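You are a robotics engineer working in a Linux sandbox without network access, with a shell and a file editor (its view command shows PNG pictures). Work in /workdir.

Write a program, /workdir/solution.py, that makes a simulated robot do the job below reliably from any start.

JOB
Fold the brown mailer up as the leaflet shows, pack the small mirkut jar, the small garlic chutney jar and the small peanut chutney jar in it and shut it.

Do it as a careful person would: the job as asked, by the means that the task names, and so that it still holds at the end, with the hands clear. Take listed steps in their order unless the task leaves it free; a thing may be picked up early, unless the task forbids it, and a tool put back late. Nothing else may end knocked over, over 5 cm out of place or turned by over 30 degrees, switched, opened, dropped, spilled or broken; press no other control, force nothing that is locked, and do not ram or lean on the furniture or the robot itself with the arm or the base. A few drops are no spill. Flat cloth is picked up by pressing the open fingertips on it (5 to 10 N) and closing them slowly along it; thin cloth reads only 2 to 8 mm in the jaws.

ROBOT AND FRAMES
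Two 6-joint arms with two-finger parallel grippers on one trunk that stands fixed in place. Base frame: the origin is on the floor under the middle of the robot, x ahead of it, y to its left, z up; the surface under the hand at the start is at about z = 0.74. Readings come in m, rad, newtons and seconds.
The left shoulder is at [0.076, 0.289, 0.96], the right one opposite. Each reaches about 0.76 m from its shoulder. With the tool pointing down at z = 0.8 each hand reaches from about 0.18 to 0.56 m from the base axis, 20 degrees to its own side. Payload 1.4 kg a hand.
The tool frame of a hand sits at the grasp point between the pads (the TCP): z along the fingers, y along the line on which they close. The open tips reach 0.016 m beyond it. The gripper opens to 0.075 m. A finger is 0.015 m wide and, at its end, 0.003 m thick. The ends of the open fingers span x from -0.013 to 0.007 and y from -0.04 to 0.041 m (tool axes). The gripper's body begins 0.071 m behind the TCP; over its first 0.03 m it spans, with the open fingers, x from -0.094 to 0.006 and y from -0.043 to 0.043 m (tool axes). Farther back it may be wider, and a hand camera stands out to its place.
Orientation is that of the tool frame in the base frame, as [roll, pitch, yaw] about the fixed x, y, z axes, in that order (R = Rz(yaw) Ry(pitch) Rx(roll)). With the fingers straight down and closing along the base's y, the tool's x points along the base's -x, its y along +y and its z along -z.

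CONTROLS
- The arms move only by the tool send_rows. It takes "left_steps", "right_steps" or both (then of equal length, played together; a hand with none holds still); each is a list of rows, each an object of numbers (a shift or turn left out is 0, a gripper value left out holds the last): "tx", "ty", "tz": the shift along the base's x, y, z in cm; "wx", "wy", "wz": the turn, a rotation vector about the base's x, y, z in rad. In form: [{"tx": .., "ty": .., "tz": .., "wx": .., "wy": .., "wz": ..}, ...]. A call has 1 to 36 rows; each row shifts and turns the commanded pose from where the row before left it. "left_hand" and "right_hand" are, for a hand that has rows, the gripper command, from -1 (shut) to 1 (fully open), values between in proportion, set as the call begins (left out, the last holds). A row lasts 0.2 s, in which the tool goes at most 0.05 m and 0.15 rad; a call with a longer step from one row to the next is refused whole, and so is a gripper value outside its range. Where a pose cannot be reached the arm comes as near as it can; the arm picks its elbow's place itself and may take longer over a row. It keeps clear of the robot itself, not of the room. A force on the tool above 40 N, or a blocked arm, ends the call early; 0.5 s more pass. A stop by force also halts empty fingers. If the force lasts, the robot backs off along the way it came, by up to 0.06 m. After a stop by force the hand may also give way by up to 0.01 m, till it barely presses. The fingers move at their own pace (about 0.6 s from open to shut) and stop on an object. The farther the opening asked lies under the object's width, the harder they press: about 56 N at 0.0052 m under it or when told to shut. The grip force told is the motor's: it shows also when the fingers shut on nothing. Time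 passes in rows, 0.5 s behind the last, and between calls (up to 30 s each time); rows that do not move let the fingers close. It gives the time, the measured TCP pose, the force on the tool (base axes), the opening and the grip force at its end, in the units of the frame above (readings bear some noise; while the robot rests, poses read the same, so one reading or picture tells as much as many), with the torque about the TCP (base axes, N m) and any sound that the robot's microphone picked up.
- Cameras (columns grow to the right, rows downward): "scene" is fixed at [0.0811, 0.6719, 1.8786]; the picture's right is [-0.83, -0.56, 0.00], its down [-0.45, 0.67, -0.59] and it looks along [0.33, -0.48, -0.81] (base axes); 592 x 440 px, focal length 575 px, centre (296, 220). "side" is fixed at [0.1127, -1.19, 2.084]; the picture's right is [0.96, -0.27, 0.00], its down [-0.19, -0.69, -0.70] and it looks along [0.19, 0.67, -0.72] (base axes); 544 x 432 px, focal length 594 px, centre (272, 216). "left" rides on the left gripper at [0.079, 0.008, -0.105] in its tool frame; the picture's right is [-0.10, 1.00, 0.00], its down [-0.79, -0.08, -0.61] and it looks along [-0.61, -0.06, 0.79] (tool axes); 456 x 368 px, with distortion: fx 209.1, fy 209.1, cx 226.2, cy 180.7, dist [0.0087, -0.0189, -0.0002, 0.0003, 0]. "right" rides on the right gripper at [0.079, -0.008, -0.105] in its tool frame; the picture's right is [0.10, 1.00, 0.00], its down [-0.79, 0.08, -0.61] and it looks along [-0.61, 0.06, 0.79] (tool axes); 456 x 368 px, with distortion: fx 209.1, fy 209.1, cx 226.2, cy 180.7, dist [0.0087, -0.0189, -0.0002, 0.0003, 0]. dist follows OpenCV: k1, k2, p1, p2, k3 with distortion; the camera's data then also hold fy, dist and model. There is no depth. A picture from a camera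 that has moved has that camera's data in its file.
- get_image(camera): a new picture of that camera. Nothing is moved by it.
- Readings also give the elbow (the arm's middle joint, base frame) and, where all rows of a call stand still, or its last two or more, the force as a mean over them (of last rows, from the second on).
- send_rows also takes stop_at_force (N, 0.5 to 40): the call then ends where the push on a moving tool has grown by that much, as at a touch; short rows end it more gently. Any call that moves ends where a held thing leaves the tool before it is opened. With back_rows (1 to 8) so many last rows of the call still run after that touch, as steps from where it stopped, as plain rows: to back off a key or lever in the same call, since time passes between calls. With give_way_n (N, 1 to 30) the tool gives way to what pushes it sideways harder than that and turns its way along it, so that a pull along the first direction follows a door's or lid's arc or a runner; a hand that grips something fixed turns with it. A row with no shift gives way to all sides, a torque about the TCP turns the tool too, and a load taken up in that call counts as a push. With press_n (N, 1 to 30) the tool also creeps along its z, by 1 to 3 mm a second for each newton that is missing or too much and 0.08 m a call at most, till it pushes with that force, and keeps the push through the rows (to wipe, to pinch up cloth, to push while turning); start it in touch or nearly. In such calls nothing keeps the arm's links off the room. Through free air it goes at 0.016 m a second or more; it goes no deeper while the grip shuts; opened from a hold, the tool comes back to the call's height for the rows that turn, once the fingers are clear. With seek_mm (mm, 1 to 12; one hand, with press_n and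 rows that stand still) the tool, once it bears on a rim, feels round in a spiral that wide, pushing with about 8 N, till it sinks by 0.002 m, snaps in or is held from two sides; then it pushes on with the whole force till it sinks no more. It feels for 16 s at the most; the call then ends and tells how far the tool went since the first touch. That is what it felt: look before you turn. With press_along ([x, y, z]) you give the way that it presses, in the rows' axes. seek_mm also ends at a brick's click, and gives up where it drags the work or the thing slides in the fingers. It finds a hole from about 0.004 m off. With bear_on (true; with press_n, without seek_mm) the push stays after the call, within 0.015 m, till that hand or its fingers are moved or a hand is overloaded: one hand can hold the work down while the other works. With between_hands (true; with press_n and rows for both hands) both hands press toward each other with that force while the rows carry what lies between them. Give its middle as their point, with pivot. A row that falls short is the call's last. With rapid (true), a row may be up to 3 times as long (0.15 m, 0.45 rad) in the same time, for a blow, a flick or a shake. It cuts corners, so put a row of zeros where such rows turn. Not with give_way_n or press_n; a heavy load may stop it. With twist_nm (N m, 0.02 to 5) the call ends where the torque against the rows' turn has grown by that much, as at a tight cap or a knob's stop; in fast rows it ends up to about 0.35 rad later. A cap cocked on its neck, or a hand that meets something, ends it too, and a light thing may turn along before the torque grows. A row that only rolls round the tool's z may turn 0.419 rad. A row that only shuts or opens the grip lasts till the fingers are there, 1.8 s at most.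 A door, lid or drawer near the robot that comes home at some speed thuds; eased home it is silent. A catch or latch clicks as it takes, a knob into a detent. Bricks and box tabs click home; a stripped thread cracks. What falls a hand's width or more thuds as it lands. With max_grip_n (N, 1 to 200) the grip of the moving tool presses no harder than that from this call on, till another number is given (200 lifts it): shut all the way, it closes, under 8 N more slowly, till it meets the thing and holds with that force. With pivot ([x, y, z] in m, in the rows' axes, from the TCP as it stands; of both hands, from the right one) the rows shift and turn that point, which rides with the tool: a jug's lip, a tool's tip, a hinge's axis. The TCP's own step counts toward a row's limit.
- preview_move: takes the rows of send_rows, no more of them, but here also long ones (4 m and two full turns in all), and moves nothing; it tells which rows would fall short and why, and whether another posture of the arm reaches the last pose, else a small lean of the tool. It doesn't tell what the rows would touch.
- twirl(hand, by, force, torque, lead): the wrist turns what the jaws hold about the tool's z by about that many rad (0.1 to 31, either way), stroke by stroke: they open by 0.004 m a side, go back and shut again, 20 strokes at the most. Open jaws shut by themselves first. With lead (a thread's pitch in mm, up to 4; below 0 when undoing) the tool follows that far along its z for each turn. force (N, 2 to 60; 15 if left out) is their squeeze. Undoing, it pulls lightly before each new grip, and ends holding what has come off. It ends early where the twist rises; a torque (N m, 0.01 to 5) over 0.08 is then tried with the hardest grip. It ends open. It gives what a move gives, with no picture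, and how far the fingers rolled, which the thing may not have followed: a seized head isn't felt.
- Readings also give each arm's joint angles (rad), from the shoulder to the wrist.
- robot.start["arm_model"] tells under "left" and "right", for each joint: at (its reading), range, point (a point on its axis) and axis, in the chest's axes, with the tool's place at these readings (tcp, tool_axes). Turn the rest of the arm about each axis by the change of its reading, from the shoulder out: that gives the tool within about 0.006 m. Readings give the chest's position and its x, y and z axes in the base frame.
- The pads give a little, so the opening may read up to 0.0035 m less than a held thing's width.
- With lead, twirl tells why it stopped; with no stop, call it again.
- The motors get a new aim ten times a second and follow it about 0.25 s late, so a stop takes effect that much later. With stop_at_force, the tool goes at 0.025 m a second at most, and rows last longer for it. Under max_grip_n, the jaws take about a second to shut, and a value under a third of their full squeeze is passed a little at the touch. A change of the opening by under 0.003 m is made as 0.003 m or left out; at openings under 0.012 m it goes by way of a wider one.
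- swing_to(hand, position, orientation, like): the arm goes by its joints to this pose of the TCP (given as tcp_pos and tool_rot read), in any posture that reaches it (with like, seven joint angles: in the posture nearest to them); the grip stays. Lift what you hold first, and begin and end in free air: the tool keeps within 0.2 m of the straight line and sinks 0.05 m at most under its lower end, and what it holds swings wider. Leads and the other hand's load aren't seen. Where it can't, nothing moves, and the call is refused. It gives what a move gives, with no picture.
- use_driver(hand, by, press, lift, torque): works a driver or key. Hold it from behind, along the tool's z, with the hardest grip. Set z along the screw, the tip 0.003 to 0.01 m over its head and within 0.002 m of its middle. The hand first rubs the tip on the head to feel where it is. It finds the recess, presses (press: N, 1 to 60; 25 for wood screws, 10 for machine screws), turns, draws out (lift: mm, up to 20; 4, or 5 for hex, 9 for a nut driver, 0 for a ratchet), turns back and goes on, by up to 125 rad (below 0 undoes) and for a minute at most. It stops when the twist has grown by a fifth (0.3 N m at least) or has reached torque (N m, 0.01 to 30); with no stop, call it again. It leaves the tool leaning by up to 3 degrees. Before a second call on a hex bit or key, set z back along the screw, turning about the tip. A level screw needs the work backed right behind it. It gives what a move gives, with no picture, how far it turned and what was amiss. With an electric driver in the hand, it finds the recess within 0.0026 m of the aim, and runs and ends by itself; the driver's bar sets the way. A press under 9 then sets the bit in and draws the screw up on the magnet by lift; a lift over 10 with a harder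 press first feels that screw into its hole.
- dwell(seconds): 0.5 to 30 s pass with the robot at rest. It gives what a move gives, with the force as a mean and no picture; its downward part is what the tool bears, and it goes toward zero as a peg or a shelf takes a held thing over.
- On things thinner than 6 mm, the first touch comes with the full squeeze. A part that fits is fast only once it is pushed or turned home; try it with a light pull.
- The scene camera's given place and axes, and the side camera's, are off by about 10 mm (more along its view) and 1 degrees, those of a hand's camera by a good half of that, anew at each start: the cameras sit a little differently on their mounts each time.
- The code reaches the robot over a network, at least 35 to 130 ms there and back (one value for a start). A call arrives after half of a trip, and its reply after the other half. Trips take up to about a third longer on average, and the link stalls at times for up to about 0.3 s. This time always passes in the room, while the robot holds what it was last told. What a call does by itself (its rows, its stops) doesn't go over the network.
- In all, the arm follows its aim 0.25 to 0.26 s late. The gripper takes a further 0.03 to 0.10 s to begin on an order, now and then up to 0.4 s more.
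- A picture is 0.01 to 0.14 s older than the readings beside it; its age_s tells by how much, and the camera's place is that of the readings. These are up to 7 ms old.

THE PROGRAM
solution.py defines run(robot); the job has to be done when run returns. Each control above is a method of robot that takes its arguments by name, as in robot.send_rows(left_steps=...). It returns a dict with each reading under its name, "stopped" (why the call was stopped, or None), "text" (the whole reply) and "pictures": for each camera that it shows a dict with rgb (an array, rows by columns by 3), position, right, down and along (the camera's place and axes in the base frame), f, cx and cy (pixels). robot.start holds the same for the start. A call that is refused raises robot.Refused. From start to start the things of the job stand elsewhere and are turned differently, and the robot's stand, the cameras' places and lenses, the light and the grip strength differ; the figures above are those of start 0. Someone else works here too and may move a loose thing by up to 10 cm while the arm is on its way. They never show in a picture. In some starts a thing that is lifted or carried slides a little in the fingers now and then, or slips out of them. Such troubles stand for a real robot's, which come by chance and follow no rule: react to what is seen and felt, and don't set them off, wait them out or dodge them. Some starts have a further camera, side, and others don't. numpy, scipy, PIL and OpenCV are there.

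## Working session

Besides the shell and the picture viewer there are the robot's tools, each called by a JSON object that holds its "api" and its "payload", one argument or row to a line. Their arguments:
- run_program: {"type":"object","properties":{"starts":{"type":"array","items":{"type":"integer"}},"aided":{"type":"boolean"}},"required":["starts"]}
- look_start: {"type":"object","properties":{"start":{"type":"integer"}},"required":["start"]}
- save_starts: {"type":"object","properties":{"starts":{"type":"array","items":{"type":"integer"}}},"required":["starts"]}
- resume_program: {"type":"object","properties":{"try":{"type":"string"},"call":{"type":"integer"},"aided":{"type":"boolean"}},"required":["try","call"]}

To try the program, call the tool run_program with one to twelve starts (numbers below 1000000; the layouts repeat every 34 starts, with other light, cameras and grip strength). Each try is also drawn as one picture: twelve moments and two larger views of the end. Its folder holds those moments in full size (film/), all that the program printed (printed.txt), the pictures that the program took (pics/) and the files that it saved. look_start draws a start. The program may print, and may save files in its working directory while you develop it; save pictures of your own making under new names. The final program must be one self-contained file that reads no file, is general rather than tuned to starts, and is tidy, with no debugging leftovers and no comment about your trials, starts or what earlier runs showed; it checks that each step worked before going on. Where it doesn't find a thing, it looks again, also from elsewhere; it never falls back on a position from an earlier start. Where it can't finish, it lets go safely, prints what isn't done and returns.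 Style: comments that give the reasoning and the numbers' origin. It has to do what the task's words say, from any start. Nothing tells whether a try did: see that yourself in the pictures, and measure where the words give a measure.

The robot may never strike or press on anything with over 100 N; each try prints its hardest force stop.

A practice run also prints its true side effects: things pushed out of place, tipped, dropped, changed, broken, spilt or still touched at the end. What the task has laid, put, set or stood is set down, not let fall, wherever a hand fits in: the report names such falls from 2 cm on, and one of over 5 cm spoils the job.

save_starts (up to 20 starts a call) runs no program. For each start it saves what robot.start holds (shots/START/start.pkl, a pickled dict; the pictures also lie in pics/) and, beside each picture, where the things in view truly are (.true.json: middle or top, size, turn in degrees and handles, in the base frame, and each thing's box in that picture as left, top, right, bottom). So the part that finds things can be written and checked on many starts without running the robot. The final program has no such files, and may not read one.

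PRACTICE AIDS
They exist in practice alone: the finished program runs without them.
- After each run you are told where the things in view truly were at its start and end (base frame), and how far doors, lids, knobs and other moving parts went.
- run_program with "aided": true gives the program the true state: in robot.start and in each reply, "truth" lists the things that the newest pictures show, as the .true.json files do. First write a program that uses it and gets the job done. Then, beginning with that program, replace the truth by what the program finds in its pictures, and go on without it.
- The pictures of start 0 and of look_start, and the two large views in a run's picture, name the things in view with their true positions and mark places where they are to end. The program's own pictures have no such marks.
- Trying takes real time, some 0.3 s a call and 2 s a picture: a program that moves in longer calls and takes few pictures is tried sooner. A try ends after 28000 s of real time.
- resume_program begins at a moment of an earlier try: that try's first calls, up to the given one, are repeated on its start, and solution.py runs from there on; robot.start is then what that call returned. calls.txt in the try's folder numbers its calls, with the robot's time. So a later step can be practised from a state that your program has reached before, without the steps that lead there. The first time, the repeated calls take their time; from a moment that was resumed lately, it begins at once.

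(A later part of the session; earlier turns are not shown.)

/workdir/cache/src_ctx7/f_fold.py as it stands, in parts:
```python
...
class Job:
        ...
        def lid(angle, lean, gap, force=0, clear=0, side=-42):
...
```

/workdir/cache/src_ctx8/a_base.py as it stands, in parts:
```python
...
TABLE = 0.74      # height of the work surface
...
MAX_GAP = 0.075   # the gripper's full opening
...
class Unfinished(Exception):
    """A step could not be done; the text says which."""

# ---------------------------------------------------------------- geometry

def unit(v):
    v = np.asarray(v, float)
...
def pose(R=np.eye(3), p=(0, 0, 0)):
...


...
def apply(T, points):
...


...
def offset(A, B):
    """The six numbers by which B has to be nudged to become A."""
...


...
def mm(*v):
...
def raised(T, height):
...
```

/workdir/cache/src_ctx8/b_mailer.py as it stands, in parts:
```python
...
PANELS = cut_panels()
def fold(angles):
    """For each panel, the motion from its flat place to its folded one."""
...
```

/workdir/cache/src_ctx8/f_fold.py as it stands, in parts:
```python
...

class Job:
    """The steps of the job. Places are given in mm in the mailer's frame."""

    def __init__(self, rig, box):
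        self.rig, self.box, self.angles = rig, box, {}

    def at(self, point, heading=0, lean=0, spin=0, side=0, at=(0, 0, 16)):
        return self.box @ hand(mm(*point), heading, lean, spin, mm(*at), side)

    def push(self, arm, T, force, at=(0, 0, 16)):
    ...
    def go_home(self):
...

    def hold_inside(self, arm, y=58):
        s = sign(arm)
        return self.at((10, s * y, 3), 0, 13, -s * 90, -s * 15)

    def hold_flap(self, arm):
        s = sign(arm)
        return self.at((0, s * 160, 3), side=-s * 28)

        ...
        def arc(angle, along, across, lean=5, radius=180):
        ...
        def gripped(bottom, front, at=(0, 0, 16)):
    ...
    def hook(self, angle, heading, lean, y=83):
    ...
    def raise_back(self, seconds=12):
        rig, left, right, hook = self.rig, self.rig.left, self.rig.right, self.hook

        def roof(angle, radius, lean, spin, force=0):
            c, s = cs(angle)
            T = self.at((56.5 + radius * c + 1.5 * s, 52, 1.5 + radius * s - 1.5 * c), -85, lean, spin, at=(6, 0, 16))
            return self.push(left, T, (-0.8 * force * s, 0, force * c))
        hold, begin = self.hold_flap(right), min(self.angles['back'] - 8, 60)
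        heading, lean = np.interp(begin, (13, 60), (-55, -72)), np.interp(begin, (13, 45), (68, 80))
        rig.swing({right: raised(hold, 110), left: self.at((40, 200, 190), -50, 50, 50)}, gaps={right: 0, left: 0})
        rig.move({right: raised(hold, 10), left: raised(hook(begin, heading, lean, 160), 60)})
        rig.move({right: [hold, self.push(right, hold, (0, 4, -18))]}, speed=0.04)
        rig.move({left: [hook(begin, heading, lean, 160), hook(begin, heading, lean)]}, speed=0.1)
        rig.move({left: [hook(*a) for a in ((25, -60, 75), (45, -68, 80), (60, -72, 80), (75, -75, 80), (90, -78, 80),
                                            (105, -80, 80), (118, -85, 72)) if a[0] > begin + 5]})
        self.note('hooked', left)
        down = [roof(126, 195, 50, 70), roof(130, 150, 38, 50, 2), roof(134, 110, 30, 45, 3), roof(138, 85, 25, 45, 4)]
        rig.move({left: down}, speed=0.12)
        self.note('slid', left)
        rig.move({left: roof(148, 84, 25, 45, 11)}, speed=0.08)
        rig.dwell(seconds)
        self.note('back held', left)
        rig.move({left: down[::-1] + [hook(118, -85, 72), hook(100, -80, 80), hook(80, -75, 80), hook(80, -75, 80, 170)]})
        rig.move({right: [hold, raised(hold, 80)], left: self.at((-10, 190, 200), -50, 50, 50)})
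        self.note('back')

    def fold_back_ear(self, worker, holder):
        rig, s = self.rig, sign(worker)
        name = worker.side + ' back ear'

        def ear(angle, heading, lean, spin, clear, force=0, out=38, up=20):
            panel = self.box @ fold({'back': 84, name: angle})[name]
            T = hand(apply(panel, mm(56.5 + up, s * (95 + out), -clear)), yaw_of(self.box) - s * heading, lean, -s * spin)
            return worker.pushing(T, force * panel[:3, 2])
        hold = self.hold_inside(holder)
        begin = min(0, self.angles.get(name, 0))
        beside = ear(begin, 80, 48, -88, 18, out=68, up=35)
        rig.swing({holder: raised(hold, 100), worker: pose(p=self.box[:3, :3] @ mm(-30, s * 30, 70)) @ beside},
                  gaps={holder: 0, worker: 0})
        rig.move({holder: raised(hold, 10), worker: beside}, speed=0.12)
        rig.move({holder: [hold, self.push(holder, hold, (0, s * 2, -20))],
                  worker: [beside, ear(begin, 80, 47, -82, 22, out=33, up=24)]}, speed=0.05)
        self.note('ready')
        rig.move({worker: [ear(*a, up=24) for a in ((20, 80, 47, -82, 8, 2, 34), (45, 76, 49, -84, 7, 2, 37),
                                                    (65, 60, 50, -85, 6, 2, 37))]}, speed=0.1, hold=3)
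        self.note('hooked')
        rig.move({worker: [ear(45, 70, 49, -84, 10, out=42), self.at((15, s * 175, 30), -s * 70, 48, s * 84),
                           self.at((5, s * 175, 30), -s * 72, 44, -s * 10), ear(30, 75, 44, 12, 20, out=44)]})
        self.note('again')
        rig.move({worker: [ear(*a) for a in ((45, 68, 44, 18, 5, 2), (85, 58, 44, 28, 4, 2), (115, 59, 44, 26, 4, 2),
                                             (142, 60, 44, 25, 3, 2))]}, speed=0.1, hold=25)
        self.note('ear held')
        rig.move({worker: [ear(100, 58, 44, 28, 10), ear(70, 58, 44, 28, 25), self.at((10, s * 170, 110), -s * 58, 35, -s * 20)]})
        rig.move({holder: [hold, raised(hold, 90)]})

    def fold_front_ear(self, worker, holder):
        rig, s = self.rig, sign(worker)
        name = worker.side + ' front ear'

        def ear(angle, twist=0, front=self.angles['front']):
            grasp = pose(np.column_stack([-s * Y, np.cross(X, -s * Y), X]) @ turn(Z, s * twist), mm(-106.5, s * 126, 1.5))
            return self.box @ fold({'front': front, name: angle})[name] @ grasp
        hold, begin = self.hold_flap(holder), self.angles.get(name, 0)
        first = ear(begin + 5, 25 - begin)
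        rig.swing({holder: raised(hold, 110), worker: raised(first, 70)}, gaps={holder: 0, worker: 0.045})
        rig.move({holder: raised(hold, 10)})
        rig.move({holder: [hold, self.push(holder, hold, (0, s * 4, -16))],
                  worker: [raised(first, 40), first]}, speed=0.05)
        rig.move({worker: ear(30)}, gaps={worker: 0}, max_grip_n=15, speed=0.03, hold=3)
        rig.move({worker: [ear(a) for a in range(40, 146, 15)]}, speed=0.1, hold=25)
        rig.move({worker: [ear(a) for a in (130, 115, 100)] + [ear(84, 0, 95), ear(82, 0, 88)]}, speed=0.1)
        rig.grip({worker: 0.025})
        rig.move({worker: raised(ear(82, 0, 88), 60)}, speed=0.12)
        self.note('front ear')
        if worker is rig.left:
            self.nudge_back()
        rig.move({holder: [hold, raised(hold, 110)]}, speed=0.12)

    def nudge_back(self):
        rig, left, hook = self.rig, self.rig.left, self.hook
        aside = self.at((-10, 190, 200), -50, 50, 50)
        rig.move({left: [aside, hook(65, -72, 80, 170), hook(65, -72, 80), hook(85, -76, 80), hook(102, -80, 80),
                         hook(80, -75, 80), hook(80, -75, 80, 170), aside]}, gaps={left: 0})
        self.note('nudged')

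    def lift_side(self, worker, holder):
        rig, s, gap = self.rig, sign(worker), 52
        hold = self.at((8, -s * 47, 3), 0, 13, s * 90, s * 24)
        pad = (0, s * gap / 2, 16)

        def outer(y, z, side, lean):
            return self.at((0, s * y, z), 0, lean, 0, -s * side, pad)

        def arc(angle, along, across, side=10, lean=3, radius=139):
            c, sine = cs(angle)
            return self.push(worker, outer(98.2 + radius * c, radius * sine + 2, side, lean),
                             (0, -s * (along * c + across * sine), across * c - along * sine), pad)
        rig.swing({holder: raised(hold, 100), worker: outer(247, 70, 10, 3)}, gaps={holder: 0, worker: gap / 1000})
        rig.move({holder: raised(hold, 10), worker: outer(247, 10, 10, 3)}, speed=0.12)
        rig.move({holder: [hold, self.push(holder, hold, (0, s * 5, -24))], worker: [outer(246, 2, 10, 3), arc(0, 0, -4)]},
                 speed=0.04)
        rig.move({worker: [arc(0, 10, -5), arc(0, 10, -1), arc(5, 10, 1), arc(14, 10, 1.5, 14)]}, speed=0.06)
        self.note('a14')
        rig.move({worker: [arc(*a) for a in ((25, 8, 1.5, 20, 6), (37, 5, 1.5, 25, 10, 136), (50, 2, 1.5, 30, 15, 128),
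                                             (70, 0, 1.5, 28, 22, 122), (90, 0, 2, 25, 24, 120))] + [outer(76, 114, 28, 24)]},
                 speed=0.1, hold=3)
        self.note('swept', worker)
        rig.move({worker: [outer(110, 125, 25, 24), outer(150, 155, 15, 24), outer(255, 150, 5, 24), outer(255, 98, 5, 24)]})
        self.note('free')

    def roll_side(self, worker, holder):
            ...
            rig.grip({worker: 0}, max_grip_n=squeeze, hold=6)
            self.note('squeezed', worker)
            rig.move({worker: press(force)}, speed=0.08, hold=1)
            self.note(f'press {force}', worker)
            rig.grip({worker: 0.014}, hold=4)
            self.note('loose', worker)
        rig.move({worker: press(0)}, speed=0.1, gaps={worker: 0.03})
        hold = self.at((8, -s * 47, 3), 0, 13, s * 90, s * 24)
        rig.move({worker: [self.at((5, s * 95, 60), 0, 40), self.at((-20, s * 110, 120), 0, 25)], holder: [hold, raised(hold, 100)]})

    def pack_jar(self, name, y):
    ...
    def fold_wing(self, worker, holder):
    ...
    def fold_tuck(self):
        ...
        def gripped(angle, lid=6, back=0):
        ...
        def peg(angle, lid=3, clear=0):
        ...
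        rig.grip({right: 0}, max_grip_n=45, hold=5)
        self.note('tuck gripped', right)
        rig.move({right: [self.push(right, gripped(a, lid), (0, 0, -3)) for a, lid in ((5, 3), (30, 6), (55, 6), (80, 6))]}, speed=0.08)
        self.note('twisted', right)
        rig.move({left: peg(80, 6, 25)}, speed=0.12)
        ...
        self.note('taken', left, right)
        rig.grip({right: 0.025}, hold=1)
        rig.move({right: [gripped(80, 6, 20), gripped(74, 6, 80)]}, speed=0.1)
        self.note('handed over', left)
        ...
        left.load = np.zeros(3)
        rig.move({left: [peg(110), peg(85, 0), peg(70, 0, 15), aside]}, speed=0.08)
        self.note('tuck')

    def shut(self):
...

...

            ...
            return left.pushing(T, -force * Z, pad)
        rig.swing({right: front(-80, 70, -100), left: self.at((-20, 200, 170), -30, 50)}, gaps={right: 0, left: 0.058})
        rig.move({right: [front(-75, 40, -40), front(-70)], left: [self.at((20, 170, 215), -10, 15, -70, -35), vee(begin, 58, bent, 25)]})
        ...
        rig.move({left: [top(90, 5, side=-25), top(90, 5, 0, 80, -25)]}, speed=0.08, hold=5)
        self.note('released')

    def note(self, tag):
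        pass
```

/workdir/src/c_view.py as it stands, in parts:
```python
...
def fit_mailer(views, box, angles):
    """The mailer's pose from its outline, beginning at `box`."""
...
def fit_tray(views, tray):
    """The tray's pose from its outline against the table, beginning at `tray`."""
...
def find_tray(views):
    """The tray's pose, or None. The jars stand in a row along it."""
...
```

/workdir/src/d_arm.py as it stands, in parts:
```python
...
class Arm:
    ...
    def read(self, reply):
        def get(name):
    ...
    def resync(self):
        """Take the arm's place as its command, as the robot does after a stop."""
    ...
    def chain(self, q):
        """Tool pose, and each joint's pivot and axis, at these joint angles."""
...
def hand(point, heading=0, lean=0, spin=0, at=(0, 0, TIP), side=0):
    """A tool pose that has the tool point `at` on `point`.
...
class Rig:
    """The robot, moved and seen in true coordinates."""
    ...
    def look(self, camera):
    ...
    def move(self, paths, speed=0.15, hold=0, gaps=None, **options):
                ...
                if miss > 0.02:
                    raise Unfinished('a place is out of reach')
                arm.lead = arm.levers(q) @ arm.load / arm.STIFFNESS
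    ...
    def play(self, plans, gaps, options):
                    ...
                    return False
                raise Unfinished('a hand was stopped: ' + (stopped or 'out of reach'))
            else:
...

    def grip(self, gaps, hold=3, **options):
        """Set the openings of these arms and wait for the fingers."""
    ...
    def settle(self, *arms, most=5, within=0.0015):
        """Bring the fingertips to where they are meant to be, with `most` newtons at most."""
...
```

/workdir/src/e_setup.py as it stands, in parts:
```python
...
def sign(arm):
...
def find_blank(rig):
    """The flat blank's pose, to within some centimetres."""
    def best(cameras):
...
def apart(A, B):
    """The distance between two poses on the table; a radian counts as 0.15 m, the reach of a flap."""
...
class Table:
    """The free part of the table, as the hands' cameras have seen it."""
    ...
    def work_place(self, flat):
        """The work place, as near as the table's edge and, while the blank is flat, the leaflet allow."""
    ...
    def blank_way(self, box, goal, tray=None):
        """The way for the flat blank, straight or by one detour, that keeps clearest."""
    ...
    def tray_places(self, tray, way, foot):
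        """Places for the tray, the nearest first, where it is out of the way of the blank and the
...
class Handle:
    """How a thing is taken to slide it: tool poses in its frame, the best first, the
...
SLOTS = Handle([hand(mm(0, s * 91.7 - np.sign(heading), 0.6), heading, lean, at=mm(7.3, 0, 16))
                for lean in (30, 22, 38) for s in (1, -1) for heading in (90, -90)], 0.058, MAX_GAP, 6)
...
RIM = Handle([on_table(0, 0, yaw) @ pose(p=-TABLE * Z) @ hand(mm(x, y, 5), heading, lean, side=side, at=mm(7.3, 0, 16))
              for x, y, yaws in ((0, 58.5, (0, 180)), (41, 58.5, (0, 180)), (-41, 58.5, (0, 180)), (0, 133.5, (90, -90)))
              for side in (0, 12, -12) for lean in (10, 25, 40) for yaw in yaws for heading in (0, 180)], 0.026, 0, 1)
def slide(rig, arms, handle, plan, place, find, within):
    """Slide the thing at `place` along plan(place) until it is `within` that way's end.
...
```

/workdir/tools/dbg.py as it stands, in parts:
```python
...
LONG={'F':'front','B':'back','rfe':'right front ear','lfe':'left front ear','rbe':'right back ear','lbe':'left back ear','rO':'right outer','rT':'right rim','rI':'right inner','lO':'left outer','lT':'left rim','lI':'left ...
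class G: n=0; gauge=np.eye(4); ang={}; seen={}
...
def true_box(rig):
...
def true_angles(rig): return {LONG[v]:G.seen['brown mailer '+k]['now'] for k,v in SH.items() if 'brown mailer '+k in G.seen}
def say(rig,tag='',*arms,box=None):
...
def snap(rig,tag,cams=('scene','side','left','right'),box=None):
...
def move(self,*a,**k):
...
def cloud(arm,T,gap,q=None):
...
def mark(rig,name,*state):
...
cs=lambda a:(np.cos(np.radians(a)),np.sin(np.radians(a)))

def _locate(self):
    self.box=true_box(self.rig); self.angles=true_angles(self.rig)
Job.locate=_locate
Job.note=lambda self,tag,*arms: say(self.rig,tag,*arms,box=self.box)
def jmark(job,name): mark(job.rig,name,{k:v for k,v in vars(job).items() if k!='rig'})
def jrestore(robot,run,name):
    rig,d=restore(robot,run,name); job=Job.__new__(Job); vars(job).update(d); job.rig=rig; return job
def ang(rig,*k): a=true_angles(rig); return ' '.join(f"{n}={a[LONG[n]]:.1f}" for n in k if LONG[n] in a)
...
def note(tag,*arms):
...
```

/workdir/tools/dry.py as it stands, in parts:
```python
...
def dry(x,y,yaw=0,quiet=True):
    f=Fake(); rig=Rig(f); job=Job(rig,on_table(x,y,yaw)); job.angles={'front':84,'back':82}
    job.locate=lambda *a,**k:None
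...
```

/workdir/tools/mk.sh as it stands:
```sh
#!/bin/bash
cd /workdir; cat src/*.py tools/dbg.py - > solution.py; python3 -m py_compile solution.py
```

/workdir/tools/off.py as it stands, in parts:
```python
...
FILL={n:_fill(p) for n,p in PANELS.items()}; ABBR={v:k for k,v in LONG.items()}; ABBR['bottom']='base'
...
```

{"api": "run_program", "payload": {
  "starts": [32,15,31],
  "aided": true
}}

```text
start 32: the program crashed; ended at 63 s after 37 calls; force stops 0; side effects: none; picture: runs/070_start32/film.png
truly, at the start (base frame, m): brown mailer middle [0.41, 0.222, 0.741], turned -115.0 degrees; small mirkut jar middle [0.397, -0.243, 0.766], turned 5.0 degrees; brown mailer inside top [0.413, 0.22, 0.743], turned -115.0 degrees; small garlic chutney jar middle [0.417, -0.163, 0.766], turned 5.0 degrees; small peanut chutney jar middle [0.438, -0.084, 0.766], turned 5.0 degrees; brown mailer right outer wall middle [0.353, 0.103, 0.741], turned to -0.0 degrees (shut 90.0, open 0.0); brown mailer right front ear middle [0.278, 0.152, 0.741], turned to -0.0 degrees (shut 90.0, open 0.0); brown mailer front wall middle [0.329, 0.261, 0.741], turned to 0.0 degrees (shut 90.0, open 0.0); brown mailer right wall top middle [0.337, 0.07, 0.741], turned to 0.0 degrees (shut 90.0, open 0.0); jar tray middle [0.417, -0.163, 0.747], turned 75.0 degrees; brown mailer right back ear middle [0.438, 0.076, 0.741], turned to 0.0 degrees (shut 90.0, open 0.0); brown mailer right inner wall middle [0.321, 0.037, 0.741], turned to 0.0 degrees (shut 90.0, open 0.0); brown mailer back wall middle [0.491, 0.183, 0.741], turned to -0.0 degrees (shut 90.0, open 0.0); brown mailer left front ear middle [0.381, 0.369, 0.741], turned to -0.0 degrees (shut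 90.0, open 0.0); brown mailer left outer wall middle [0.466, 0.341, 0.741], turned to -0.0 degrees (shut 90.0, open 0.0); brown mailer right lid wing middle [0.523, 0.044, 0.741], turned to 0.0 degrees (shut 90.0, open 0.0)
truly, at the end (base frame, m): brown mailer middle [0.41, 0.222, 0.741], turned -115.0 degrees; small mirkut jar middle [0.397, -0.243, 0.766], turned 5.0 degrees; brown mailer inside top [0.413, 0.22, 0.743], turned -115.0 degrees; small garlic chutney jar middle [0.417, -0.163, 0.766], turned 5.0 degrees; small peanut chutney jar middle [0.438, -0.084, 0.766], turned 5.0 degrees; jar tray middle [0.417, -0.163, 0.747], turned 75.0 degrees; brown mailer right lid wing middle [0.523, 0.044, 0.741], turned to 0.0 degrees (shut 90.0, open 0.0); brown mailer right back ear middle [0.438, 0.076, 0.741], turned to 0.0 degrees (shut 90.0, open 0.0); brown mailer left front ear middle [0.381, 0.369, 0.741], turned to -0.0 degrees (shut 90.0, open 0.0); brown mailer right inner wall middle [0.321, 0.037, 0.741], turned to 0.0 degrees (shut 90.0, open 0.0); brown mailer right wall top middle [0.337, 0.07, 0.741], turned to 0.0 degrees (shut 90.0, open 0.0); brown mailer right outer wall middle [0.353, 0.103, 0.741], turned to -0.0 degrees (shut 90.0, open 0.0); brown mailer front wall middle [0.329, 0.261, 0.741], turned to 0.0 degrees (shut 90.0, open 0.0); brown mailer left wall top middle [0.482, 0.374, 0.741], turned to 0.0 degrees (shut 90.0, open 0.0); brown mailer left inner wall middle [0.498, 0.407, 0.741], turned to 0.0 degrees (shut 90.0, open 0.0); brown mailer left outer wall middle [0.466, 0.341, 0.741], turned to -0.0 degrees (shut 90.0, open 0.0)
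truly, parts that move: brown mailer right outer wall turns from 90 (shut) to 0 (open) degrees: -0 at the start, -0 to -0 on the way, -0 at the end; brown mailer right front ear turns from 90 (shut) to 0 (open) degrees: -0 at the start, -0 to -0 on the way, -0 at the end; brown mailer front wall turns from 90 (shut) to 0 (open) degrees: 0 at the start, 0 to 0 on the way, 0 at the end; brown mailer right wall top turns from 90 (shut) to 0 (open) degrees: 0 at the start, 0 to 0 on the way, 0 at the end; brown mailer right back ear turns from 90 (shut) to 0 (open) degrees: 0 at the start, 0 to 0 on the way, 0 at the end; brown mailer right inner wall turns from 90 (shut) to 0 (open) degrees: 0 at the start, 0 to 0 on the way, 0 at the end; brown mailer back wall turns from 90 (shut) to 0 (open) degrees: -0 at the start, -0 to -0 on the way, -0 at the end; brown mailer left front ear turns from 90 (shut) to 0 (open) degrees: -0 at the start, -0 to -0 on the way, -0 at the end
cal True [(6, np.float64(2.2)), (6, np.float64(1.9))]
gauge [-3.2 -2.5  0.   0.   0.  -0.5]
  left 6 [ 0.   0.5  1.9 -1.7  0.6  1.5] [ 0.  -3.   3.6] [-0.1 -1.3 -0. ]
  right 6 [-0.1  1.9  0.5  0.3  0.8 -4.6] [0.  2.9 6.1] [-0.1 -1.4 -0.1]
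tray err [3.  0.2 0.1]
Traceback (most recent call last):
  File "solution.py", line 1659, in run
    rig,box,table,tray,tray2=prep(robot)
                             ~~~~^^^^^^^
  File "solution.py", line 1649, in prep
    pickle.dump((views,more,box,tray),open('maps.pkl','wb'))
    ~~~~~~~~~~~^^^^^^^^^^^^^^^^^^^^^^^^^^^^^^^^^^^^^^^^^^^^^
_pickle.PicklingError: Can't pickle <class '<run_path>.View'>: import of module '<run_path>' failed

start 15: the program crashed; ended at 63 s after 37 calls; force stops 0; side effects: none; picture: runs/070_start15/film.png
truly, at the start (base frame, m): brown mailer middle [0.464, 0.346, 0.741], turned -73.0 degrees; small mirkut jar middle [0.604, -0.235, 0.766], turned 35.0 degrees; brown mailer inside top [0.468, 0.347, 0.743], turned -73.0 degrees; small garlic chutney jar middle [0.583, -0.156, 0.766], turned 35.0 degrees; small peanut chutney jar middle [0.563, -0.076, 0.766], turned 35.0 degrees; rice tin middle [0.415, -0.535, 0.762], turned -90.0 degrees; brown mailer right front ear middle [0.414, 0.205, 0.741], turned to -0.0 degrees (shut 90.0, open 0.0); brown mailer front wall middle [0.378, 0.32, 0.741], turned to 0.0 degrees (shut 90.0, open 0.0); top lunch tin middle [0.555, -0.535, 0.762], turned -90.0 degrees; brown mailer right outer wall middle [0.502, 0.22, 0.741], turned to -0.0 degrees (shut 90.0, open 0.0); brown mailer right wall top middle [0.513, 0.184, 0.741], turned to 0.0 degrees (shut 90.0, open 0.0); brown mailer left front ear middle [0.345, 0.435, 0.741], turned to -0.0 degrees (shut 90.0, open 0.0); brown mailer right inner wall middle [0.524, 0.15, 0.741], turned to 0.0 degrees (shut 90.0, open 0.0); brown mailer right back ear middle [0.584, 0.257, 0.741], turned to 0.0 degrees (shut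 90.0, open 0.0); brown mailer left outer wall middle [0.426, 0.472, 0.741], turned to -0.0 degrees (shut 90.0, open 0.0); brown mailer back wall middle [0.551, 0.372, 0.741], turned to -0.0 degrees (shut 90.0, open 0.0)
truly, at the end (base frame, m): brown mailer middle [0.464, 0.346, 0.741], turned -73.0 degrees; small mirkut jar middle [0.604, -0.235, 0.766], turned 35.0 degrees; brown mailer inside top [0.468, 0.347, 0.743], turned -73.0 degrees; small garlic chutney jar middle [0.583, -0.156, 0.766], turned 35.0 degrees; small peanut chutney jar middle [0.563, -0.076, 0.766], turned 35.0 degrees; brown mailer left front ear middle [0.345, 0.435, 0.741], turned to -0.0 degrees (shut 90.0, open 0.0); jar tray middle [0.583, -0.156, 0.747], turned 105.0 degrees; brown mailer left wall top middle [0.416, 0.508, 0.741], turned to 0.0 degrees (shut 90.0, open 0.0); brown mailer left outer wall middle [0.426, 0.472, 0.741], turned to -0.0 degrees (shut 90.0, open 0.0); brown mailer left inner wall middle [0.405, 0.542, 0.741], turned to 0.0 degrees (shut 90.0, open 0.0); brown mailer front wall middle [0.378, 0.32, 0.741], turned to 0.0 degrees (shut 90.0, open 0.0); brown mailer left back ear middle [0.515, 0.487, 0.741], turned to 0.0 degrees (shut 90.0, open 0.0); brown mailer right inner wall middle [0.524, 0.15, 0.741], turned to 0.0 degrees (shut 90.0, open 0.0); brown mailer right front ear middle [0.414, 0.205, 0.741], turned to -0.0 degrees (shut 90.0, open 0.0); brown mailer back wall middle [0.551, 0.372, 0.741], turned to -0.0 degrees (shut 90.0, open 0.0); brown mailer right wall top middle [0.513, 0.184, 0.741], turned to 0.0 degrees (shut 90.0, open 0.0)
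truly, parts that move: brown mailer right front ear turns from 90 (shut) to 0 (open) degrees: -0 at the start, -0 to -0 on the way, -0 at the end; brown mailer front wall turns from 90 (shut) to 0 (open) degrees: 0 at the start, 0 to 0 on the way, 0 at the end; brown mailer right outer wall turns from 90 (shut) to 0 (open) degrees: -0 at the start, -0 to -0 on the way, -0 at the end; brown mailer right wall top turns from 90 (shut) to 0 (open) degrees: 0 at the start, 0 to 0 on the way, 0 at the end; brown mailer left front ear turns from 90 (shut) to 0 (open) degrees: -0 at the start, -0 to -0 on the way, -0 at the end; brown mailer right inner wall turns from 90 (shut) to 0 (open) degrees: 0 at the start, 0 to 0 on the way, 0 at the end; brown mailer right back ear turns from 90 (shut) to 0 (open) degrees: 0 at the start, 0 to 0 on the way, 0 at the end; brown mailer left outer wall turns from 90 (shut) to 0 (open) degrees: -0 at the start, -0 to -0 on the way, -0 at the end
cal True [(6, np.float64(1.8)), (6, np.float64(3.8))]
gauge [-3.4 -3.4  0.   0.   0.  -0.7]
  left 6 [ 0.2  0.   1.3 -0.5  0.3 -0.1] [ 0.  -1.3  0.2] [-0.  -0.9 -0.2]
  right 6 [-0.7  0.6  1.8 -0.  -1.7 -0.9] [0.  1.3 6.5] [-0.1 -0.6 -0.5]
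tray err [3.1 5.1 0.2]
Traceback (most recent call last):
  File "solution.py", line 1659, in run
    rig,box,table,tray,tray2=prep(robot)
                             ~~~~^^^^^^^
  File "solution.py", line 1649, in prep
    pickle.dump((views,more,box,tray),open('maps.pkl','wb'))
    ~~~~~~~~~~~^^^^^^^^^^^^^^^^^^^^^^^^^^^^^^^^^^^^^^^^^^^^^
_pickle.PicklingError: Can't pickle <class '<run_path>.View'>: import of module '<run_path>' failed

start 31: the program crashed; ended at 62 s after 37 calls; force stops 0; side effects: none; picture: runs/070_start31/film.png
truly, at the start (base frame, m): brown mailer middle [0.411, 0.294, 0.741], turned -147.0 degrees; small mirkut jar middle [0.604, -0.152, 0.766], turned 89.0 degrees; brown mailer inside top [0.413, 0.291, 0.743], turned -147.0 degrees; small garlic chutney jar middle [0.527, -0.123, 0.766], turned 89.0 degrees; small peanut chutney jar middle [0.451, -0.094, 0.766], turned 89.0 degrees; brown mailer right outer wall middle [0.3, 0.223, 0.741], turned to -0.0 degrees (shut 90.0, open 0.0); brown mailer right back ear middle [0.358, 0.155, 0.741], turned to 0.0 degrees (shut 90.0, open 0.0); brown mailer right wall top middle [0.269, 0.203, 0.741], turned to -0.0 degrees (shut 90.0, open 0.0); brown mailer back wall middle [0.46, 0.218, 0.741], turned to -0.0 degrees (shut 90.0, open 0.0); brown mailer right front ear middle [0.262, 0.304, 0.741], turned to -0.0 degrees (shut 90.0, open 0.0); rice tin middle [0.365, -0.485, 0.762], turned -90.0 degrees; brown mailer right inner wall middle [0.238, 0.184, 0.741], turned to -0.0 degrees (shut 90.0, open 0.0); brown mailer front wall middle [0.363, 0.37, 0.741], turned to 0.0 degrees (shut 90.0, open 0.0); brown mailer right lid wing middle [0.413, 0.083,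 0.741], turned to 0.0 degrees (shut 90.0, open 0.0); brown mailer lid middle [0.507, 0.144, 0.741], turned to -0.0 degrees (shut 90.0, open 0.0); brown mailer left back ear middle [0.56, 0.284, 0.741], turned to 0.0 degrees (shut 90.0, open 0.0)
truly, at the end (base frame, m): brown mailer middle [0.411, 0.294, 0.741], turned -147.0 degrees; small mirkut jar middle [0.604, -0.152, 0.766], turned 89.0 degrees; brown mailer inside top [0.413, 0.291, 0.743], turned -147.0 degrees; small garlic chutney jar middle [0.527, -0.123, 0.766], turned 89.0 degrees; small peanut chutney jar middle [0.451, -0.094, 0.766], turned 89.0 degrees; jar tray middle [0.527, -0.123, 0.747], turned 159.0 degrees; brown mailer front wall middle [0.363, 0.37, 0.741], turned to 0.0 degrees (shut 90.0, open 0.0); brown mailer right front ear middle [0.262, 0.304, 0.741], turned to -0.0 degrees (shut 90.0, open 0.0); brown mailer right lid wing middle [0.413, 0.083, 0.741], turned to 0.0 degrees (shut 90.0, open 0.0); brown mailer tuck flap middle [0.553, 0.072, 0.741], turned to -0.0 degrees (shut 90.0, open 0.0); brown mailer left front ear middle [0.464, 0.433, 0.741], turned to -0.0 degrees (shut 90.0, open 0.0); brown mailer right outer wall middle [0.3, 0.223, 0.741], turned to -0.0 degrees (shut 90.0, open 0.0); brown mailer right wall top middle [0.269, 0.203, 0.741], turned to -0.0 degrees (shut 90.0, open 0.0); brown mailer lid middle [0.507, 0.144, 0.741], turned to -0.0 degrees (shut 90.0, open 0.0); brown mailer right inner wall middle [0.238, 0.184, 0.741], turned to -0.0 degrees (shut 90.0, open 0.0); brown mailer right back ear middle [0.358, 0.155, 0.741], turned to 0.0 degrees (shut 90.0, open 0.0)
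truly, parts that move: brown mailer right outer wall turns from 90 (shut) to 0 (open) degrees: -0 at the start, -0 to -0 on the way, -0 at the end; brown mailer right back ear turns from 90 (shut) to 0 (open) degrees: 0 at the start, 0 to 0 on the way, 0 at the end; brown mailer right wall top turns from 90 (shut) to 0 (open) degrees: -0 at the start, -0 to -0 on the way, -0 at the end; brown mailer back wall turns from 90 (shut) to 0 (open) degrees: -0 at the start, -0 to -0 on the way, -0 at the end; brown mailer right front ear turns from 90 (shut) to 0 (open) degrees: -0 at the start, -0 to -0 on the way, -0 at the end; brown mailer right inner wall turns from 90 (shut) to 0 (open) degrees: -0 at the start, -0 to -0 on the way, -0 at the end; brown mailer front wall turns from 90 (shut) to 0 (open) degrees: 0 at the start, 0 to 0 on the way, 0 at the end; brown mailer right lid wing turns from 90 (shut) to 0 (open) degrees: 0 at the start, 0 to 0 on the way, 0 at the end
cal True [(6, np.float64(2.1)), (6, np.float64(3.2))]
gauge [-10.7  10.6   0.    0.    0.    1.2]
  left 6 [-0.5 -0.3  1.7  0.4  1.9  0.2] [0.  1.  2.9] [-0.3 -0.3  0.3]
  right 6 [ 0.6  1.7  0.3 -2.3 -1.6 -2.8] [-0.  -0.8  6.6] [-0.3 -1.4  0.4]
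tray err [2.9 2.9 0.8]
Traceback (most recent call last):
  File "solution.py", line 1659, in run
    rig,box,table,tray,tray2=prep(robot)
                             ~~~~^^^^^^^
  File "solution.py", line 1649, in prep
    pickle.dump((views,more,box,tray),open('maps.pkl','wb'))
    ~~~~~~~~~~~^^^^^^^^^^^^^^^^^^^^^^^^^^^^^^^^^^^^^^^^^^^^^
_pickle.PicklingError: Can't pickle <class '<run_path>.View'>: import of module '<run_path>' failed
```

```bash
cd /workdir
python3 - <<'E'
s=open('src/f_fold.py').read()
s=s.replace("class Job:\n    \"\"\"The steps of the job. Places are given in mm in the mailer's frame.\"\"\"","class Steps:\n    \"\"\"The steps of the job. Places are given in mm in the mailer's frame.\"\"\"")
s=s.replace('''        if worker is rig.left:
            self.nudge_back()
''','')
s=s.replace('''        aside = self.at((-10, 190, 200), -50, 50, 50)
        rig.move({left: [aside, hook(65''','''        aside, hold = self.at((-10, 190, 200), -50, 50, 50), self.hold_flap(rig.right)
        rig.swing({rig.right: raised(hold, 110), left: aside}, gaps={rig.right: 0, left: 0})
        rig.move({rig.right: raised(hold, 10)})
        rig.move({rig.right: [hold, self.push(rig.right, hold, (0, 4, -16))]}, speed=0.04)
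        rig.move({left: [hook(65''')
s=s.replace('''        self.note('nudged')
''','''        rig.move({rig.right: [hold, raised(hold, 110)]}, speed=0.12)
        self.note('nudged')
''')
s=s.replace('''    def note(self, tag):
        pass
''','''    def note(self, tag, *arms):
        pass

''')
open('src/f_fold.py','w').write(s)
s=open('src/d_arm.py').read()
s=s.replace("raise Unfinished('a place is out of reach')","raise Blocked('a place is out of reach')").replace("raise Unfinished('a hand was stopped","raise Blocked('a hand was stopped")
open('src/d_arm.py','w').write(s)
s=open('src/a_base.py').read()
s=s.replace('''

# ---------------------------------------------------------------- geometry''','''

class Blocked(Unfinished):
    """A motion could not be made or was cut short."""


# ---------------------------------------------------------------- geometry''')
open('src/a_base.py','w').write(s)
s=open('tools/dbg.py').read()
s=s.replace("Job.note=lambda self,tag,*arms: say(self.rig,tag,*arms,box=self.box)","Job.note=lambda self,tag,*arms: say(self.rig,tag,*arms,box=self.box)")
s=s.replace('''def _locate(self):
    self.box=true_box(self.rig); self.angles=true_angles(self.rig)
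''','''def _locate(self):
    if not getattr(G,'dry',0): snap(self.rig,getattr(G,'tag','loc'),('left','right','scene'))
    self.box=true_box(self.rig); self.angles=dict.fromkeys(PANELS,0)|true_angles(self.rig); say(self.rig,'LOCATE '+getattr(G,'tag',''))
''')
s=s.replace("def jmark(job,name): mark(job.rig,name,{k:v for k,v in vars(job).items() if k!='rig'})","def jmark(job,name): mark(job.rig,name,{k:(vars(v) if k=='table' else v) for k,v in vars(job).items() if k!='rig'})")
s=s.replace("vars(job).update(d); job.rig=rig; return job","vars(job).update(d); job.rig=G.rig=rig\n    if 'table' in d: job.table=Table.__new__(Table); vars(job.table).update(d['table'])\n    return job")
open('tools/dbg.py','w').write(s)
E
cat > src/g_job.py <<'E'
# ---------------------------------------------------------------- the job

class Job(Steps):
    """The steps in their order, each checked and tried again if it fell short."""

    def __init__(self, rig):
        self.rig, self.angles = rig, dict.fromkeys(PANELS, 0)
        self.box = self.table = self.tray = self.tray_home = None

    def calibrate(self):
        for _ in range(3):
            result = calibrate(self.rig, find_blank(self.rig) if self.box is None else self.box)
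            if result:
                self.box, views = result
                return views
            self.box = None
        raise Unfinished('the arms could not be calibrated on the flat mailer')

    def survey(self):
        """Pictures of the table's right part."""
        views = []
        for point, heading, lean in (((0.27, -0.27, 0.98), 0, 0), ((0.42, -0.42, 0.95), 50, 10), ((0.45, -0.12, 0.95), -60, 15)):
            self.rig.swing({self.rig.right: hand(point, heading, lean)}, hold=2)
            views.append(self.rig.look('right'))
        return views

    def slide_tray(self, goal):
        self.tray = slide(self.rig, [self.rig.right], RIM, lambda tray: [tray, goal], self.tray,
                          lambda view, tray: fit_tray([view], tray), 0.014)

    def slide_blank(self):
        goal = self.table.work_place(flat=True)
        self.box = slide(self.rig, self.rig.arms.values(), SLOTS, lambda box: self.table.blank_way(box, goal, self.tray),
                         self.box, lambda view, box: fit_mailer([view], box, self.angles), 0.012)

    def slide_box(self):
        """Take the mailer by its front wall and bring it back to the work place."""
        goal, front = self.table.work_place(flat=self.angles['back'] < 45), self.angles['front']
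        c, s = cs(front)
        wall = Handle([hand(mm(-56.5 - 42 * c, y, 42 * s), 0, 90 - front, spin, side=side)
                       for side in (0, 15, -15, 30, -30) for y in (-30, 30) for spin in (90, -90)], 0.036, 0, 0)
        self.box = slide(self.rig, self.rig.arms.values(), wall, lambda box: [box, goal], self.box,
                         lambda view, box: fit_mailer([view], box, self.angles), 0.015)

    def make_room(self):
        """Slide the tray out of the way and the blank to where both hands reach it."""
        views, right = self.calibrate(), self.rig.right
        more = self.survey()
        self.tray = self.tray_home = find_tray(more)
        if self.tray is None:
            raise Unfinished('the tray with the jars is not to be seen')
        self.table = Table(views + more, self.box, self.tray)
        way = self.table.blank_way(self.box, self.table.work_place(flat=True))
        aside = next(self.table.tray_places(self.tray, way, right.pivots[0]), None)
        if aside is None:
            raise Unfinished('there is no room to fold the mailer')
        self.slide_tray(aside)
        begin = self.box
        self.slide_blank()
        if apart(begin, self.box) > 0.04:  # the arms' errors differ from place to place
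            self.calibrate()

    def back_off(self):
        """Let go, draw the fingers out along their length and lift the hands."""
        rig = self.rig
        for arm in rig.arms.values():
            arm.resync()
        rig.grip({arm: min(arm.gap + 0.02, MAX_GAP) for arm in rig.arms.values()})
        for arm in rig.arms.values():
            out = arm.tool @ pose(p=-0.06 * Z)
            try:
                rig.move({arm: [out, raised(out, np.clip(1000 * (TABLE + 0.16 - out[2, 3]), 0, 120))]}, speed=0.1)
            except Blocked:
                pass

    def review(self):
        """Look at the mailer, and bring it back if it has strayed from the work place."""
        self.go_home()
        self.locate()
        step = offset(self.box, self.table.work_place(flat=self.angles['back'] < 45))
        if (np.abs(step[[0, 1, 5]]) > (0.022, 0.025, 0.13)).any() and self.angles['lid'] < 45:
            self.slide_box() if self.angles['front'] > 40 else self.slide_blank()
            self.go_home()
            self.locate()

    def ensure(self, what, done, step, *args, tries=3):
        """Do a step until it is seen to be done."""
        for _ in range(tries):
            if done():
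                return
            G.tag = what
            try:
                step(*args)
            except Blocked as reason:
                print('BLOCKED', reason)
                self.back_off()
            self.review()
        if not done():
            raise Unfinished(what)

    def bent(self, panel, least):
        return lambda: self.angles[panel] >= least

    def fold_up(self):
        pairs = (self.rig.right, self.rig.left), (self.rig.left, self.rig.right)
        self.ensure('raise front', self.bent('front', 35), self.raise_front)
        self.ensure('set front', self.bent('front', 79), self.set_front)
        self.ensure('raise back', self.bent('back', 80), self.raise_back)
        for worker, holder in pairs:
            self.ensure(worker.side + ' back ear', self.bent(worker.side + ' back ear', 68), self.fold_back_ear, worker, holder)
            self.ensure(worker.side + ' front ear', self.bent(worker.side + ' front ear', 68), self.fold_front_ear, worker, holder)
        self.ensure('nudge back', self.bent('back', 78), self.nudge_back)
        for worker, holder in pairs:
            self.ensure(worker.side + ' side', self.bent(worker.side + ' rim', 84), self.fold_side, worker, holder, tries=1)

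    def fold_side(self, worker, holder):
        self.lift_side(worker, holder)
        self.roll_side(worker, holder)

    def close_up(self):
        pairs = (self.rig.right, self.rig.left), (self.rig.left, self.rig.right)
        self.ensure('tuck', self.bent('tuck', 62), self.fold_tuck, tries=1)
        for worker, holder in pairs:
            self.ensure(worker.side + ' wing', self.bent(worker.side + ' wing', 87), self.fold_wing, worker, holder, tries=2)
        self.ensure('shut', self.bent('lid', 85), self.shut, tries=2)

E
cat > tools/dryall.py <<'E'
"dry run of all steps home to home; checks swings against the card"
exec(open('/workdir/tools/dry.py').read())
import sys
_sw=Rig.swing
def swing(self,goals,*a,**k):
    q0={arm:arm.command_q for arm in goals}; g0={arm:arm.gap for arm in goals}; o=_sw(self,goals,*a,**k); job=G.job
    if job is None: return o
    fr=fold(job.angles); W={n:apply(job.box@fr[n],F) for n,F in FILL.items()}; best={}
    for arm in goals:
        for t in np.linspace(0,1,13):
            q=q0[arm]+(arm.command_q-q0[arm])*t; tr=cKDTree(cloud(arm,arm.chain(q)[0],max(arm.gap,g0[arm] if t<.3 else 0),q))
            for n,P in W.items():
                d=tr.query(P,distance_upper_bound=.02)[0].min()
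                if d<1: best[arm.side[0]+'-'+ABBR[n]]=min(best.get(arm.side[0]+'-'+ABBR[n],(1e9,)),(round(d*1e3),round(t,1)))
    if best: print('   SWING',G.tag,{k:(int(a),float(b)) for k,(a,b) in best.items()})
    return o
Rig.swing=swing
def dryall(x,y,yaw,only=None):
    G.job=None; G.dry=1; job=dry(x,y,yaw); G.job=job; rig=job.rig; l,r=rig.left,rig.right; job.angles=dict.fromkeys(PANELS,0); G.tag='start'; job.go_home()
    job.find_jar=lambda n:np.array([.45,-.27,.744])
    for tag,f,A in (('raise front',job.raise_front,dict(F=55,B=20)),('set front',job.set_front,dict(F=85,lfe=-12,rfe=-12)),('raise back',job.raise_back,dict(B=88,L=6,F=72,lbe=-14,rbe=-14)),
      ('rbe',lambda:job.fold_back_ear(r,l),dict(rbe=82,B=75)),('rfe',lambda:job.fold_front_ear(r,l),dict(rfe=82,F=84)),('lbe',lambda:job.fold_back_ear(l,r),dict(lbe=82,B=72)),('lfe',lambda:job.fold_front_ear(l,r),dict(lfe=82)),
      ('nudge',job.nudge_back,dict(B=82)),('rside',lambda:job.fold_side(r,l),dict(rO=90,rT=90,rI=90,F=89,B=89,rfe=90,rbe=90)),('lside',lambda:job.fold_side(l,r),dict(lO=90,lT=90,lI=90,lfe=90,lbe=90)),
      ('jar',lambda:job.pack_jar('a',48),{}),('jar3',lambda:job.pack_jar('a',-48),{}),('tuck',job.fold_tuck,dict(T=72,L=3)),('rw',lambda:job.fold_wing(r,l),dict(rW=95)),('lw',lambda:job.fold_wing(l,r),dict(lW=95)),('shut',job.shut,dict(L=90,T=90))):
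        if only is None or tag in only:
            G.tag=tag; print(tag,end=': ' if 0 else '\n')
            try: f()
            except Unfinished as e: print('   FAIL',e); [a.resync() for a in(l,r)]
        job.angles.update({LONG[k]:v for k,v in A.items()})
        if only is None or tag in only: G.tag=tag+' home'; job.go_home()
    print('time',rig.reply['t'])
if __name__=='__main__' and len(sys.argv)>3: dryall(*map(float,sys.argv[1:4]),sys.argv[4].split(',') if len(sys.argv)>4 else None)
E
sed -i 's/job=Job(rig,on_table(x,y,yaw)); job.angles/job=Job(rig); job.box=on_table(x,y,yaw); job.angles/' tools/dry.py; time python3 tools/dryall.py .41 .13 2
```

```text
raise front
set front
raise back
   SWING raise back home {'r-rW': (1, 0.0), 'r-T': (18, 0.3)}
rbe
   SWING rbe {'l-T': (15, 1.0), 'r-rW': (10, 0.7)}
rfe
   SWING rfe home {'r-L': (20, 0.0), 'r-T': (16, 0.0)}
lbe
lfe
nudge
rside
   SWING rside home {'l-L': (1, 0.0), 'l-T': (0, 0.0), 'l-lW': (1, 0.1), 'r-T': (12, 0.0)}
lside
   SWING lside {'r-T': (13, 1.0), 'r-L': (15, 1.0), 'r-rW': (19, 1.0)}
   SWING lside home {'l-T': (12, 0.0), 'r-L': (0, 0.0), 'r-T': (0, 0.0), 'r-rW': (3, 0.1)}
jar
jar3
tuck
   SWING tuck {'r-T': (16, 0.8)}
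  [374] handed over r:j4=4
   SWING tuck home {'r-T': (1, 0.4)}
rw
   SWING rw {'l-T': (13, 0.9), 'r-rW': (13, 0.5)}
   DECK -1 mm
   DECK -1 mm
   DECK -1 mm
   DECK -1 mm
   DECK -1 mm
   DECK -1 mm
   DECK -1 mm
   DECK -1 mm
   DECK -1 mm
   DECK -1 mm
   DECK -1 mm
   DECK -1 mm
   DECK -1 mm
   DECK -1 mm
lw
   SWING lw {'r-T': (15, 1.0), 'l-lW': (19, 0.5)}
shut
   SWING shut {'r-T': (18, 0.2), 'r-F': (0, 0.8), 'r-rfe': (1, 0.7), 'r-rO': (1, 0.8), 'r-rT': (1, 0.6), 'r-rI': (1, 0.6)}
   SWING shut home {'r-F': (1, 0.1), 'r-L': (1, 0.1), 'r-T': (1, 0.1), 'r-rfe': (3, 0.2), 'r-rO': (2, 0.2), 'r-rT': (0, 0.1), 'r-rI': (1, 0.1), 'r-rW': (1, 0.1), 'r-base': (14, 0.2), 'r-rbe': (19, 0.4)}
time 468.5999999999996
real	0m17.443s
user	0m16.886s
sys	0m0.228s
```

```bash
cd /workdir; python3 - <<'E'
s=open('src/f_fold.py').read()
s=s.replace('''    def hold_inside(self''','''    def shifted(self, T, x, y, z):
        return pose(p=self.box[:3, :3] @ mm(x, y, z)) @ T

    def hold_down(self, arm, hold, force):
        """Press the shut fingers of an arm that hovers over `hold` on the card there."""
        self.rig.move({arm: [raised(hold, 75), raised(hold, 14)]})
        self.rig.settle(arm, within=0.002)
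        self.rig.move({arm: [hold, self.push(arm, hold, force)]}, speed=0.04)

    def hover(self, hold):
        """Above the walls and clear of the upright lid."""
        return self.shifted(hold, -40, 0, 120)

    def let_go(self, arm, hold):
        self.rig.move({arm: [hold, raised(hold, 75), self.hover(hold)]})

    def hold_inside(self''')
# raise_back
s=s.replace('''        rig.swing({right: raised(hold, 110), left: self.at((40, 200, 190), -50, 50, 50)}, gaps={right: 0, left: 0})
        rig.move({right: raised(hold, 10), left: raised(hook(begin, heading, lean, 160), 60)})
        rig.move({right: [hold, self.push(right, hold, (0, 4, -18))]}, speed=0.04)
''','''        rig.swing({right: self.hover(hold), left: self.at((40, 200, 190), -50, 50, 50)}, gaps={right: 0, left: 0})
        self.hold_down(right, hold, (0, 4, -18))
        rig.move({left: raised(hook(begin, heading, lean, 160), 60)})
''')
s=s.replace('''        rig.move({right: [hold, raised(hold, 80)], left: self.at((-10, 190, 200), -50, 50, 50)})
''','''        rig.move({left: self.at((-10, 190, 200), -50, 50, 50)})
        self.let_go(right, hold)
''')
s=s.replace("return self.at((0, s * 160, 3), side=-s * 28)","return self.at((-5, s * 160, 3), 0, 6, side=-s * 28)")
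# back ear
s=s.replace('''        rig.swing({holder: raised(hold, 100), worker: pose(p=self.box[:3, :3] @ mm(-30, s * 30, 70)) @ beside},
                  gaps={holder: 0, worker: 0})
        rig.move({holder: raised(hold, 10), worker: beside}, speed=0.12)
        rig.move({holder: [hold, self.push(holder, hold, (0, s * 2, -20))],
                  worker: [beside, ear(begin, 80, 47, -82, 22, out=33, up=24)]}, speed=0.05)
''','''        rig.swing({holder: self.hover(hold), worker: self.shifted(beside, -45, s * 40, 80)}, gaps={holder: 0, worker: 0})
        self.hold_down(holder, hold, (0, s * 2, -20))
        rig.move({worker: [self.shifted(beside, -10, s * 20, 35), beside]}, speed=0.12)
        rig.settle(worker)
        rig.move({worker: ear(begin, 80, 47, -82, 22, out=33, up=24)}, speed=0.05)
''')
s=s.replace('''        rig.move({holder: [hold, raised(hold, 90)]})
''','''        self.let_go(holder, hold)
''')
# front ear
s=s.replace('''        rig.swing({holder: raised(hold, 110), worker: raised(first, 70)}, gaps={holder: 0, worker: 0.045})
        rig.move({holder: raised(hold, 10)})
        rig.move({holder: [hold, self.push(holder, hold, (0, s * 4, -16))],
                  worker: [raised(first, 40), first]}, speed=0.05)
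''','''        rig.swing({holder: self.hover(hold), worker: raised(first, 70)}, gaps={holder: 0, worker: 0.045})
        self.hold_down(holder, hold, (0, s * 4, -16))
        rig.move({worker: [raised(first, 40), first]}, speed=0.07)
''')
s=s.replace('''        self.note('front ear')
        rig.move({holder: [hold, raised(hold, 110)]}, speed=0.12)
''','''        self.note('front ear')
        self.let_go(holder, hold)
''')
s=s.replace('''        rig.swing({rig.right: raised(hold, 110), left: aside}, gaps={rig.right: 0, left: 0})
        rig.move({rig.right: raised(hold, 10)})
        rig.move({rig.right: [hold, self.push(rig.right, hold, (0, 4, -16))]}, speed=0.04)
''','''        rig.swing({rig.right: self.hover(hold), left: aside}, gaps={rig.right: 0, left: 0})
        self.hold_down(rig.right, hold, (0, 4, -16))
''')
s=s.replace("        rig.move({rig.right: [hold, raised(hold, 110)]}, speed=0.12)\n","        self.let_go(rig.right, hold)\n")
# sides
s=s.replace('''        rig.swing({holder: raised(hold, 100), worker: outer(247, 70, 10, 3)}, gaps={holder: 0, worker: gap / 1000})
        rig.move({holder: raised(hold, 10), worker: outer(247, 10, 10, 3)}, speed=0.12)
        rig.move({holder: [hold, self.push(holder, hold, (0, s * 5, -24))], worker: [outer(246, 2, 10, 3), arc(0, 0, -4)]},
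                 speed=0.04)
''','''        rig.swing({holder: self.hover(hold), worker: outer(247, 80, 10, 3)}, gaps={holder: 0, worker: gap / 1000})
        self.hold_down(holder, hold, (0, s * 5, -24))
        rig.move({worker: outer(247, 14, 10, 3)}, speed=0.12)
        rig.move({worker: [outer(246, 2, 10, 3), arc(0, 0, -4)]}, speed=0.04)
''')
s=s.replace('''        rig.move({worker: [self.at((5, s * 95, 60), 0, 40), self.at((-20, s * 110, 120), 0, 25)], holder: [hold, raised(hold, 100)]})
''','''        rig.move({worker: [self.at((5, s * 95, 60), 0, 40), self.at((-50, s * 125, 130), 0, 25)]})
        self.let_go(holder, hold)
''')
s=s.replace("hold = self.at((8, -s * 47, 3), 0, 13, s * 90, s * 24)","hold = self.hold_bottom(holder)")
s=s.replace('''    def hold_flap(self''','''    def hold_bottom(self, arm):
        s = sign(arm)
        return self.at((6, s * 47, 3), 0, 13, -s * 90, -s * 24)

    def hold_flap(self''')
# tuck, shut
s=s.replace("rig.move({right: [gripped(80, 6, 20), gripped(74, 6, 80)]}, speed=0.1)","rig.move({right: [gripped(80, 6, 20), gripped(74, 6, 80)]}, speed=0.1)")
s=s.replace("peg(70, 0, 15), aside]}, speed=0.08)\n","peg(70, 0, 15), aside]}, speed=0.08)\n        rig.move({right: self.at((-40, -170, 200), 50, 40), left: self.shifted(aside, -60, 30, 10)})\n")
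s=s.replace("rig.swing({right: front(-80, 70, -100), left: self.at((-20, 200, 170), -30, 50)}, gaps={right: 0, left: 0.058})","away = self.at((-105, -140, 130), 60, 45, 50)\n        rig.swing({right: away, left: self.at((-20, 200, 170), -30, 50)}, gaps={right: 0, left: 0.058})\n        rig.move({right: front(-80, 70, -100)})")
s=s.replace("        self.note('released')\n","        rig.move({right: [front(-85, 70, -110), away]})\n        self.note('released')\n")
open('src/f_fold.py','w').write(s)
E
sed -i 's/B=88,L=6/B=88,L=5/; s/rI=90,F=89,B=89/rI=90,F=89,B=88/' tools/dryall.py; python3 tools/dryall.py .415 .13 2 | uniq
```

```text
raise front
set front
raise back
  [82] hooked l:j3=1
rbe
rfe
   SWING rfe home {'r-T': (18, 0.0)}
lbe
lfe
nudge
rside
lside
jar
  [357] down r:j3=4
jar3
tuck
   SWING tuck {'r-T': (17, 0.8)}
  [398] handed over r:j4=4
rw
   SWING rw {'l-T': (17, 0.8), 'r-rW': (14, 0.5)}
   DECK 4 mm
lw
   SWING lw {'r-T': (18, 1.0)}
shut
time 496.29999999999956
```

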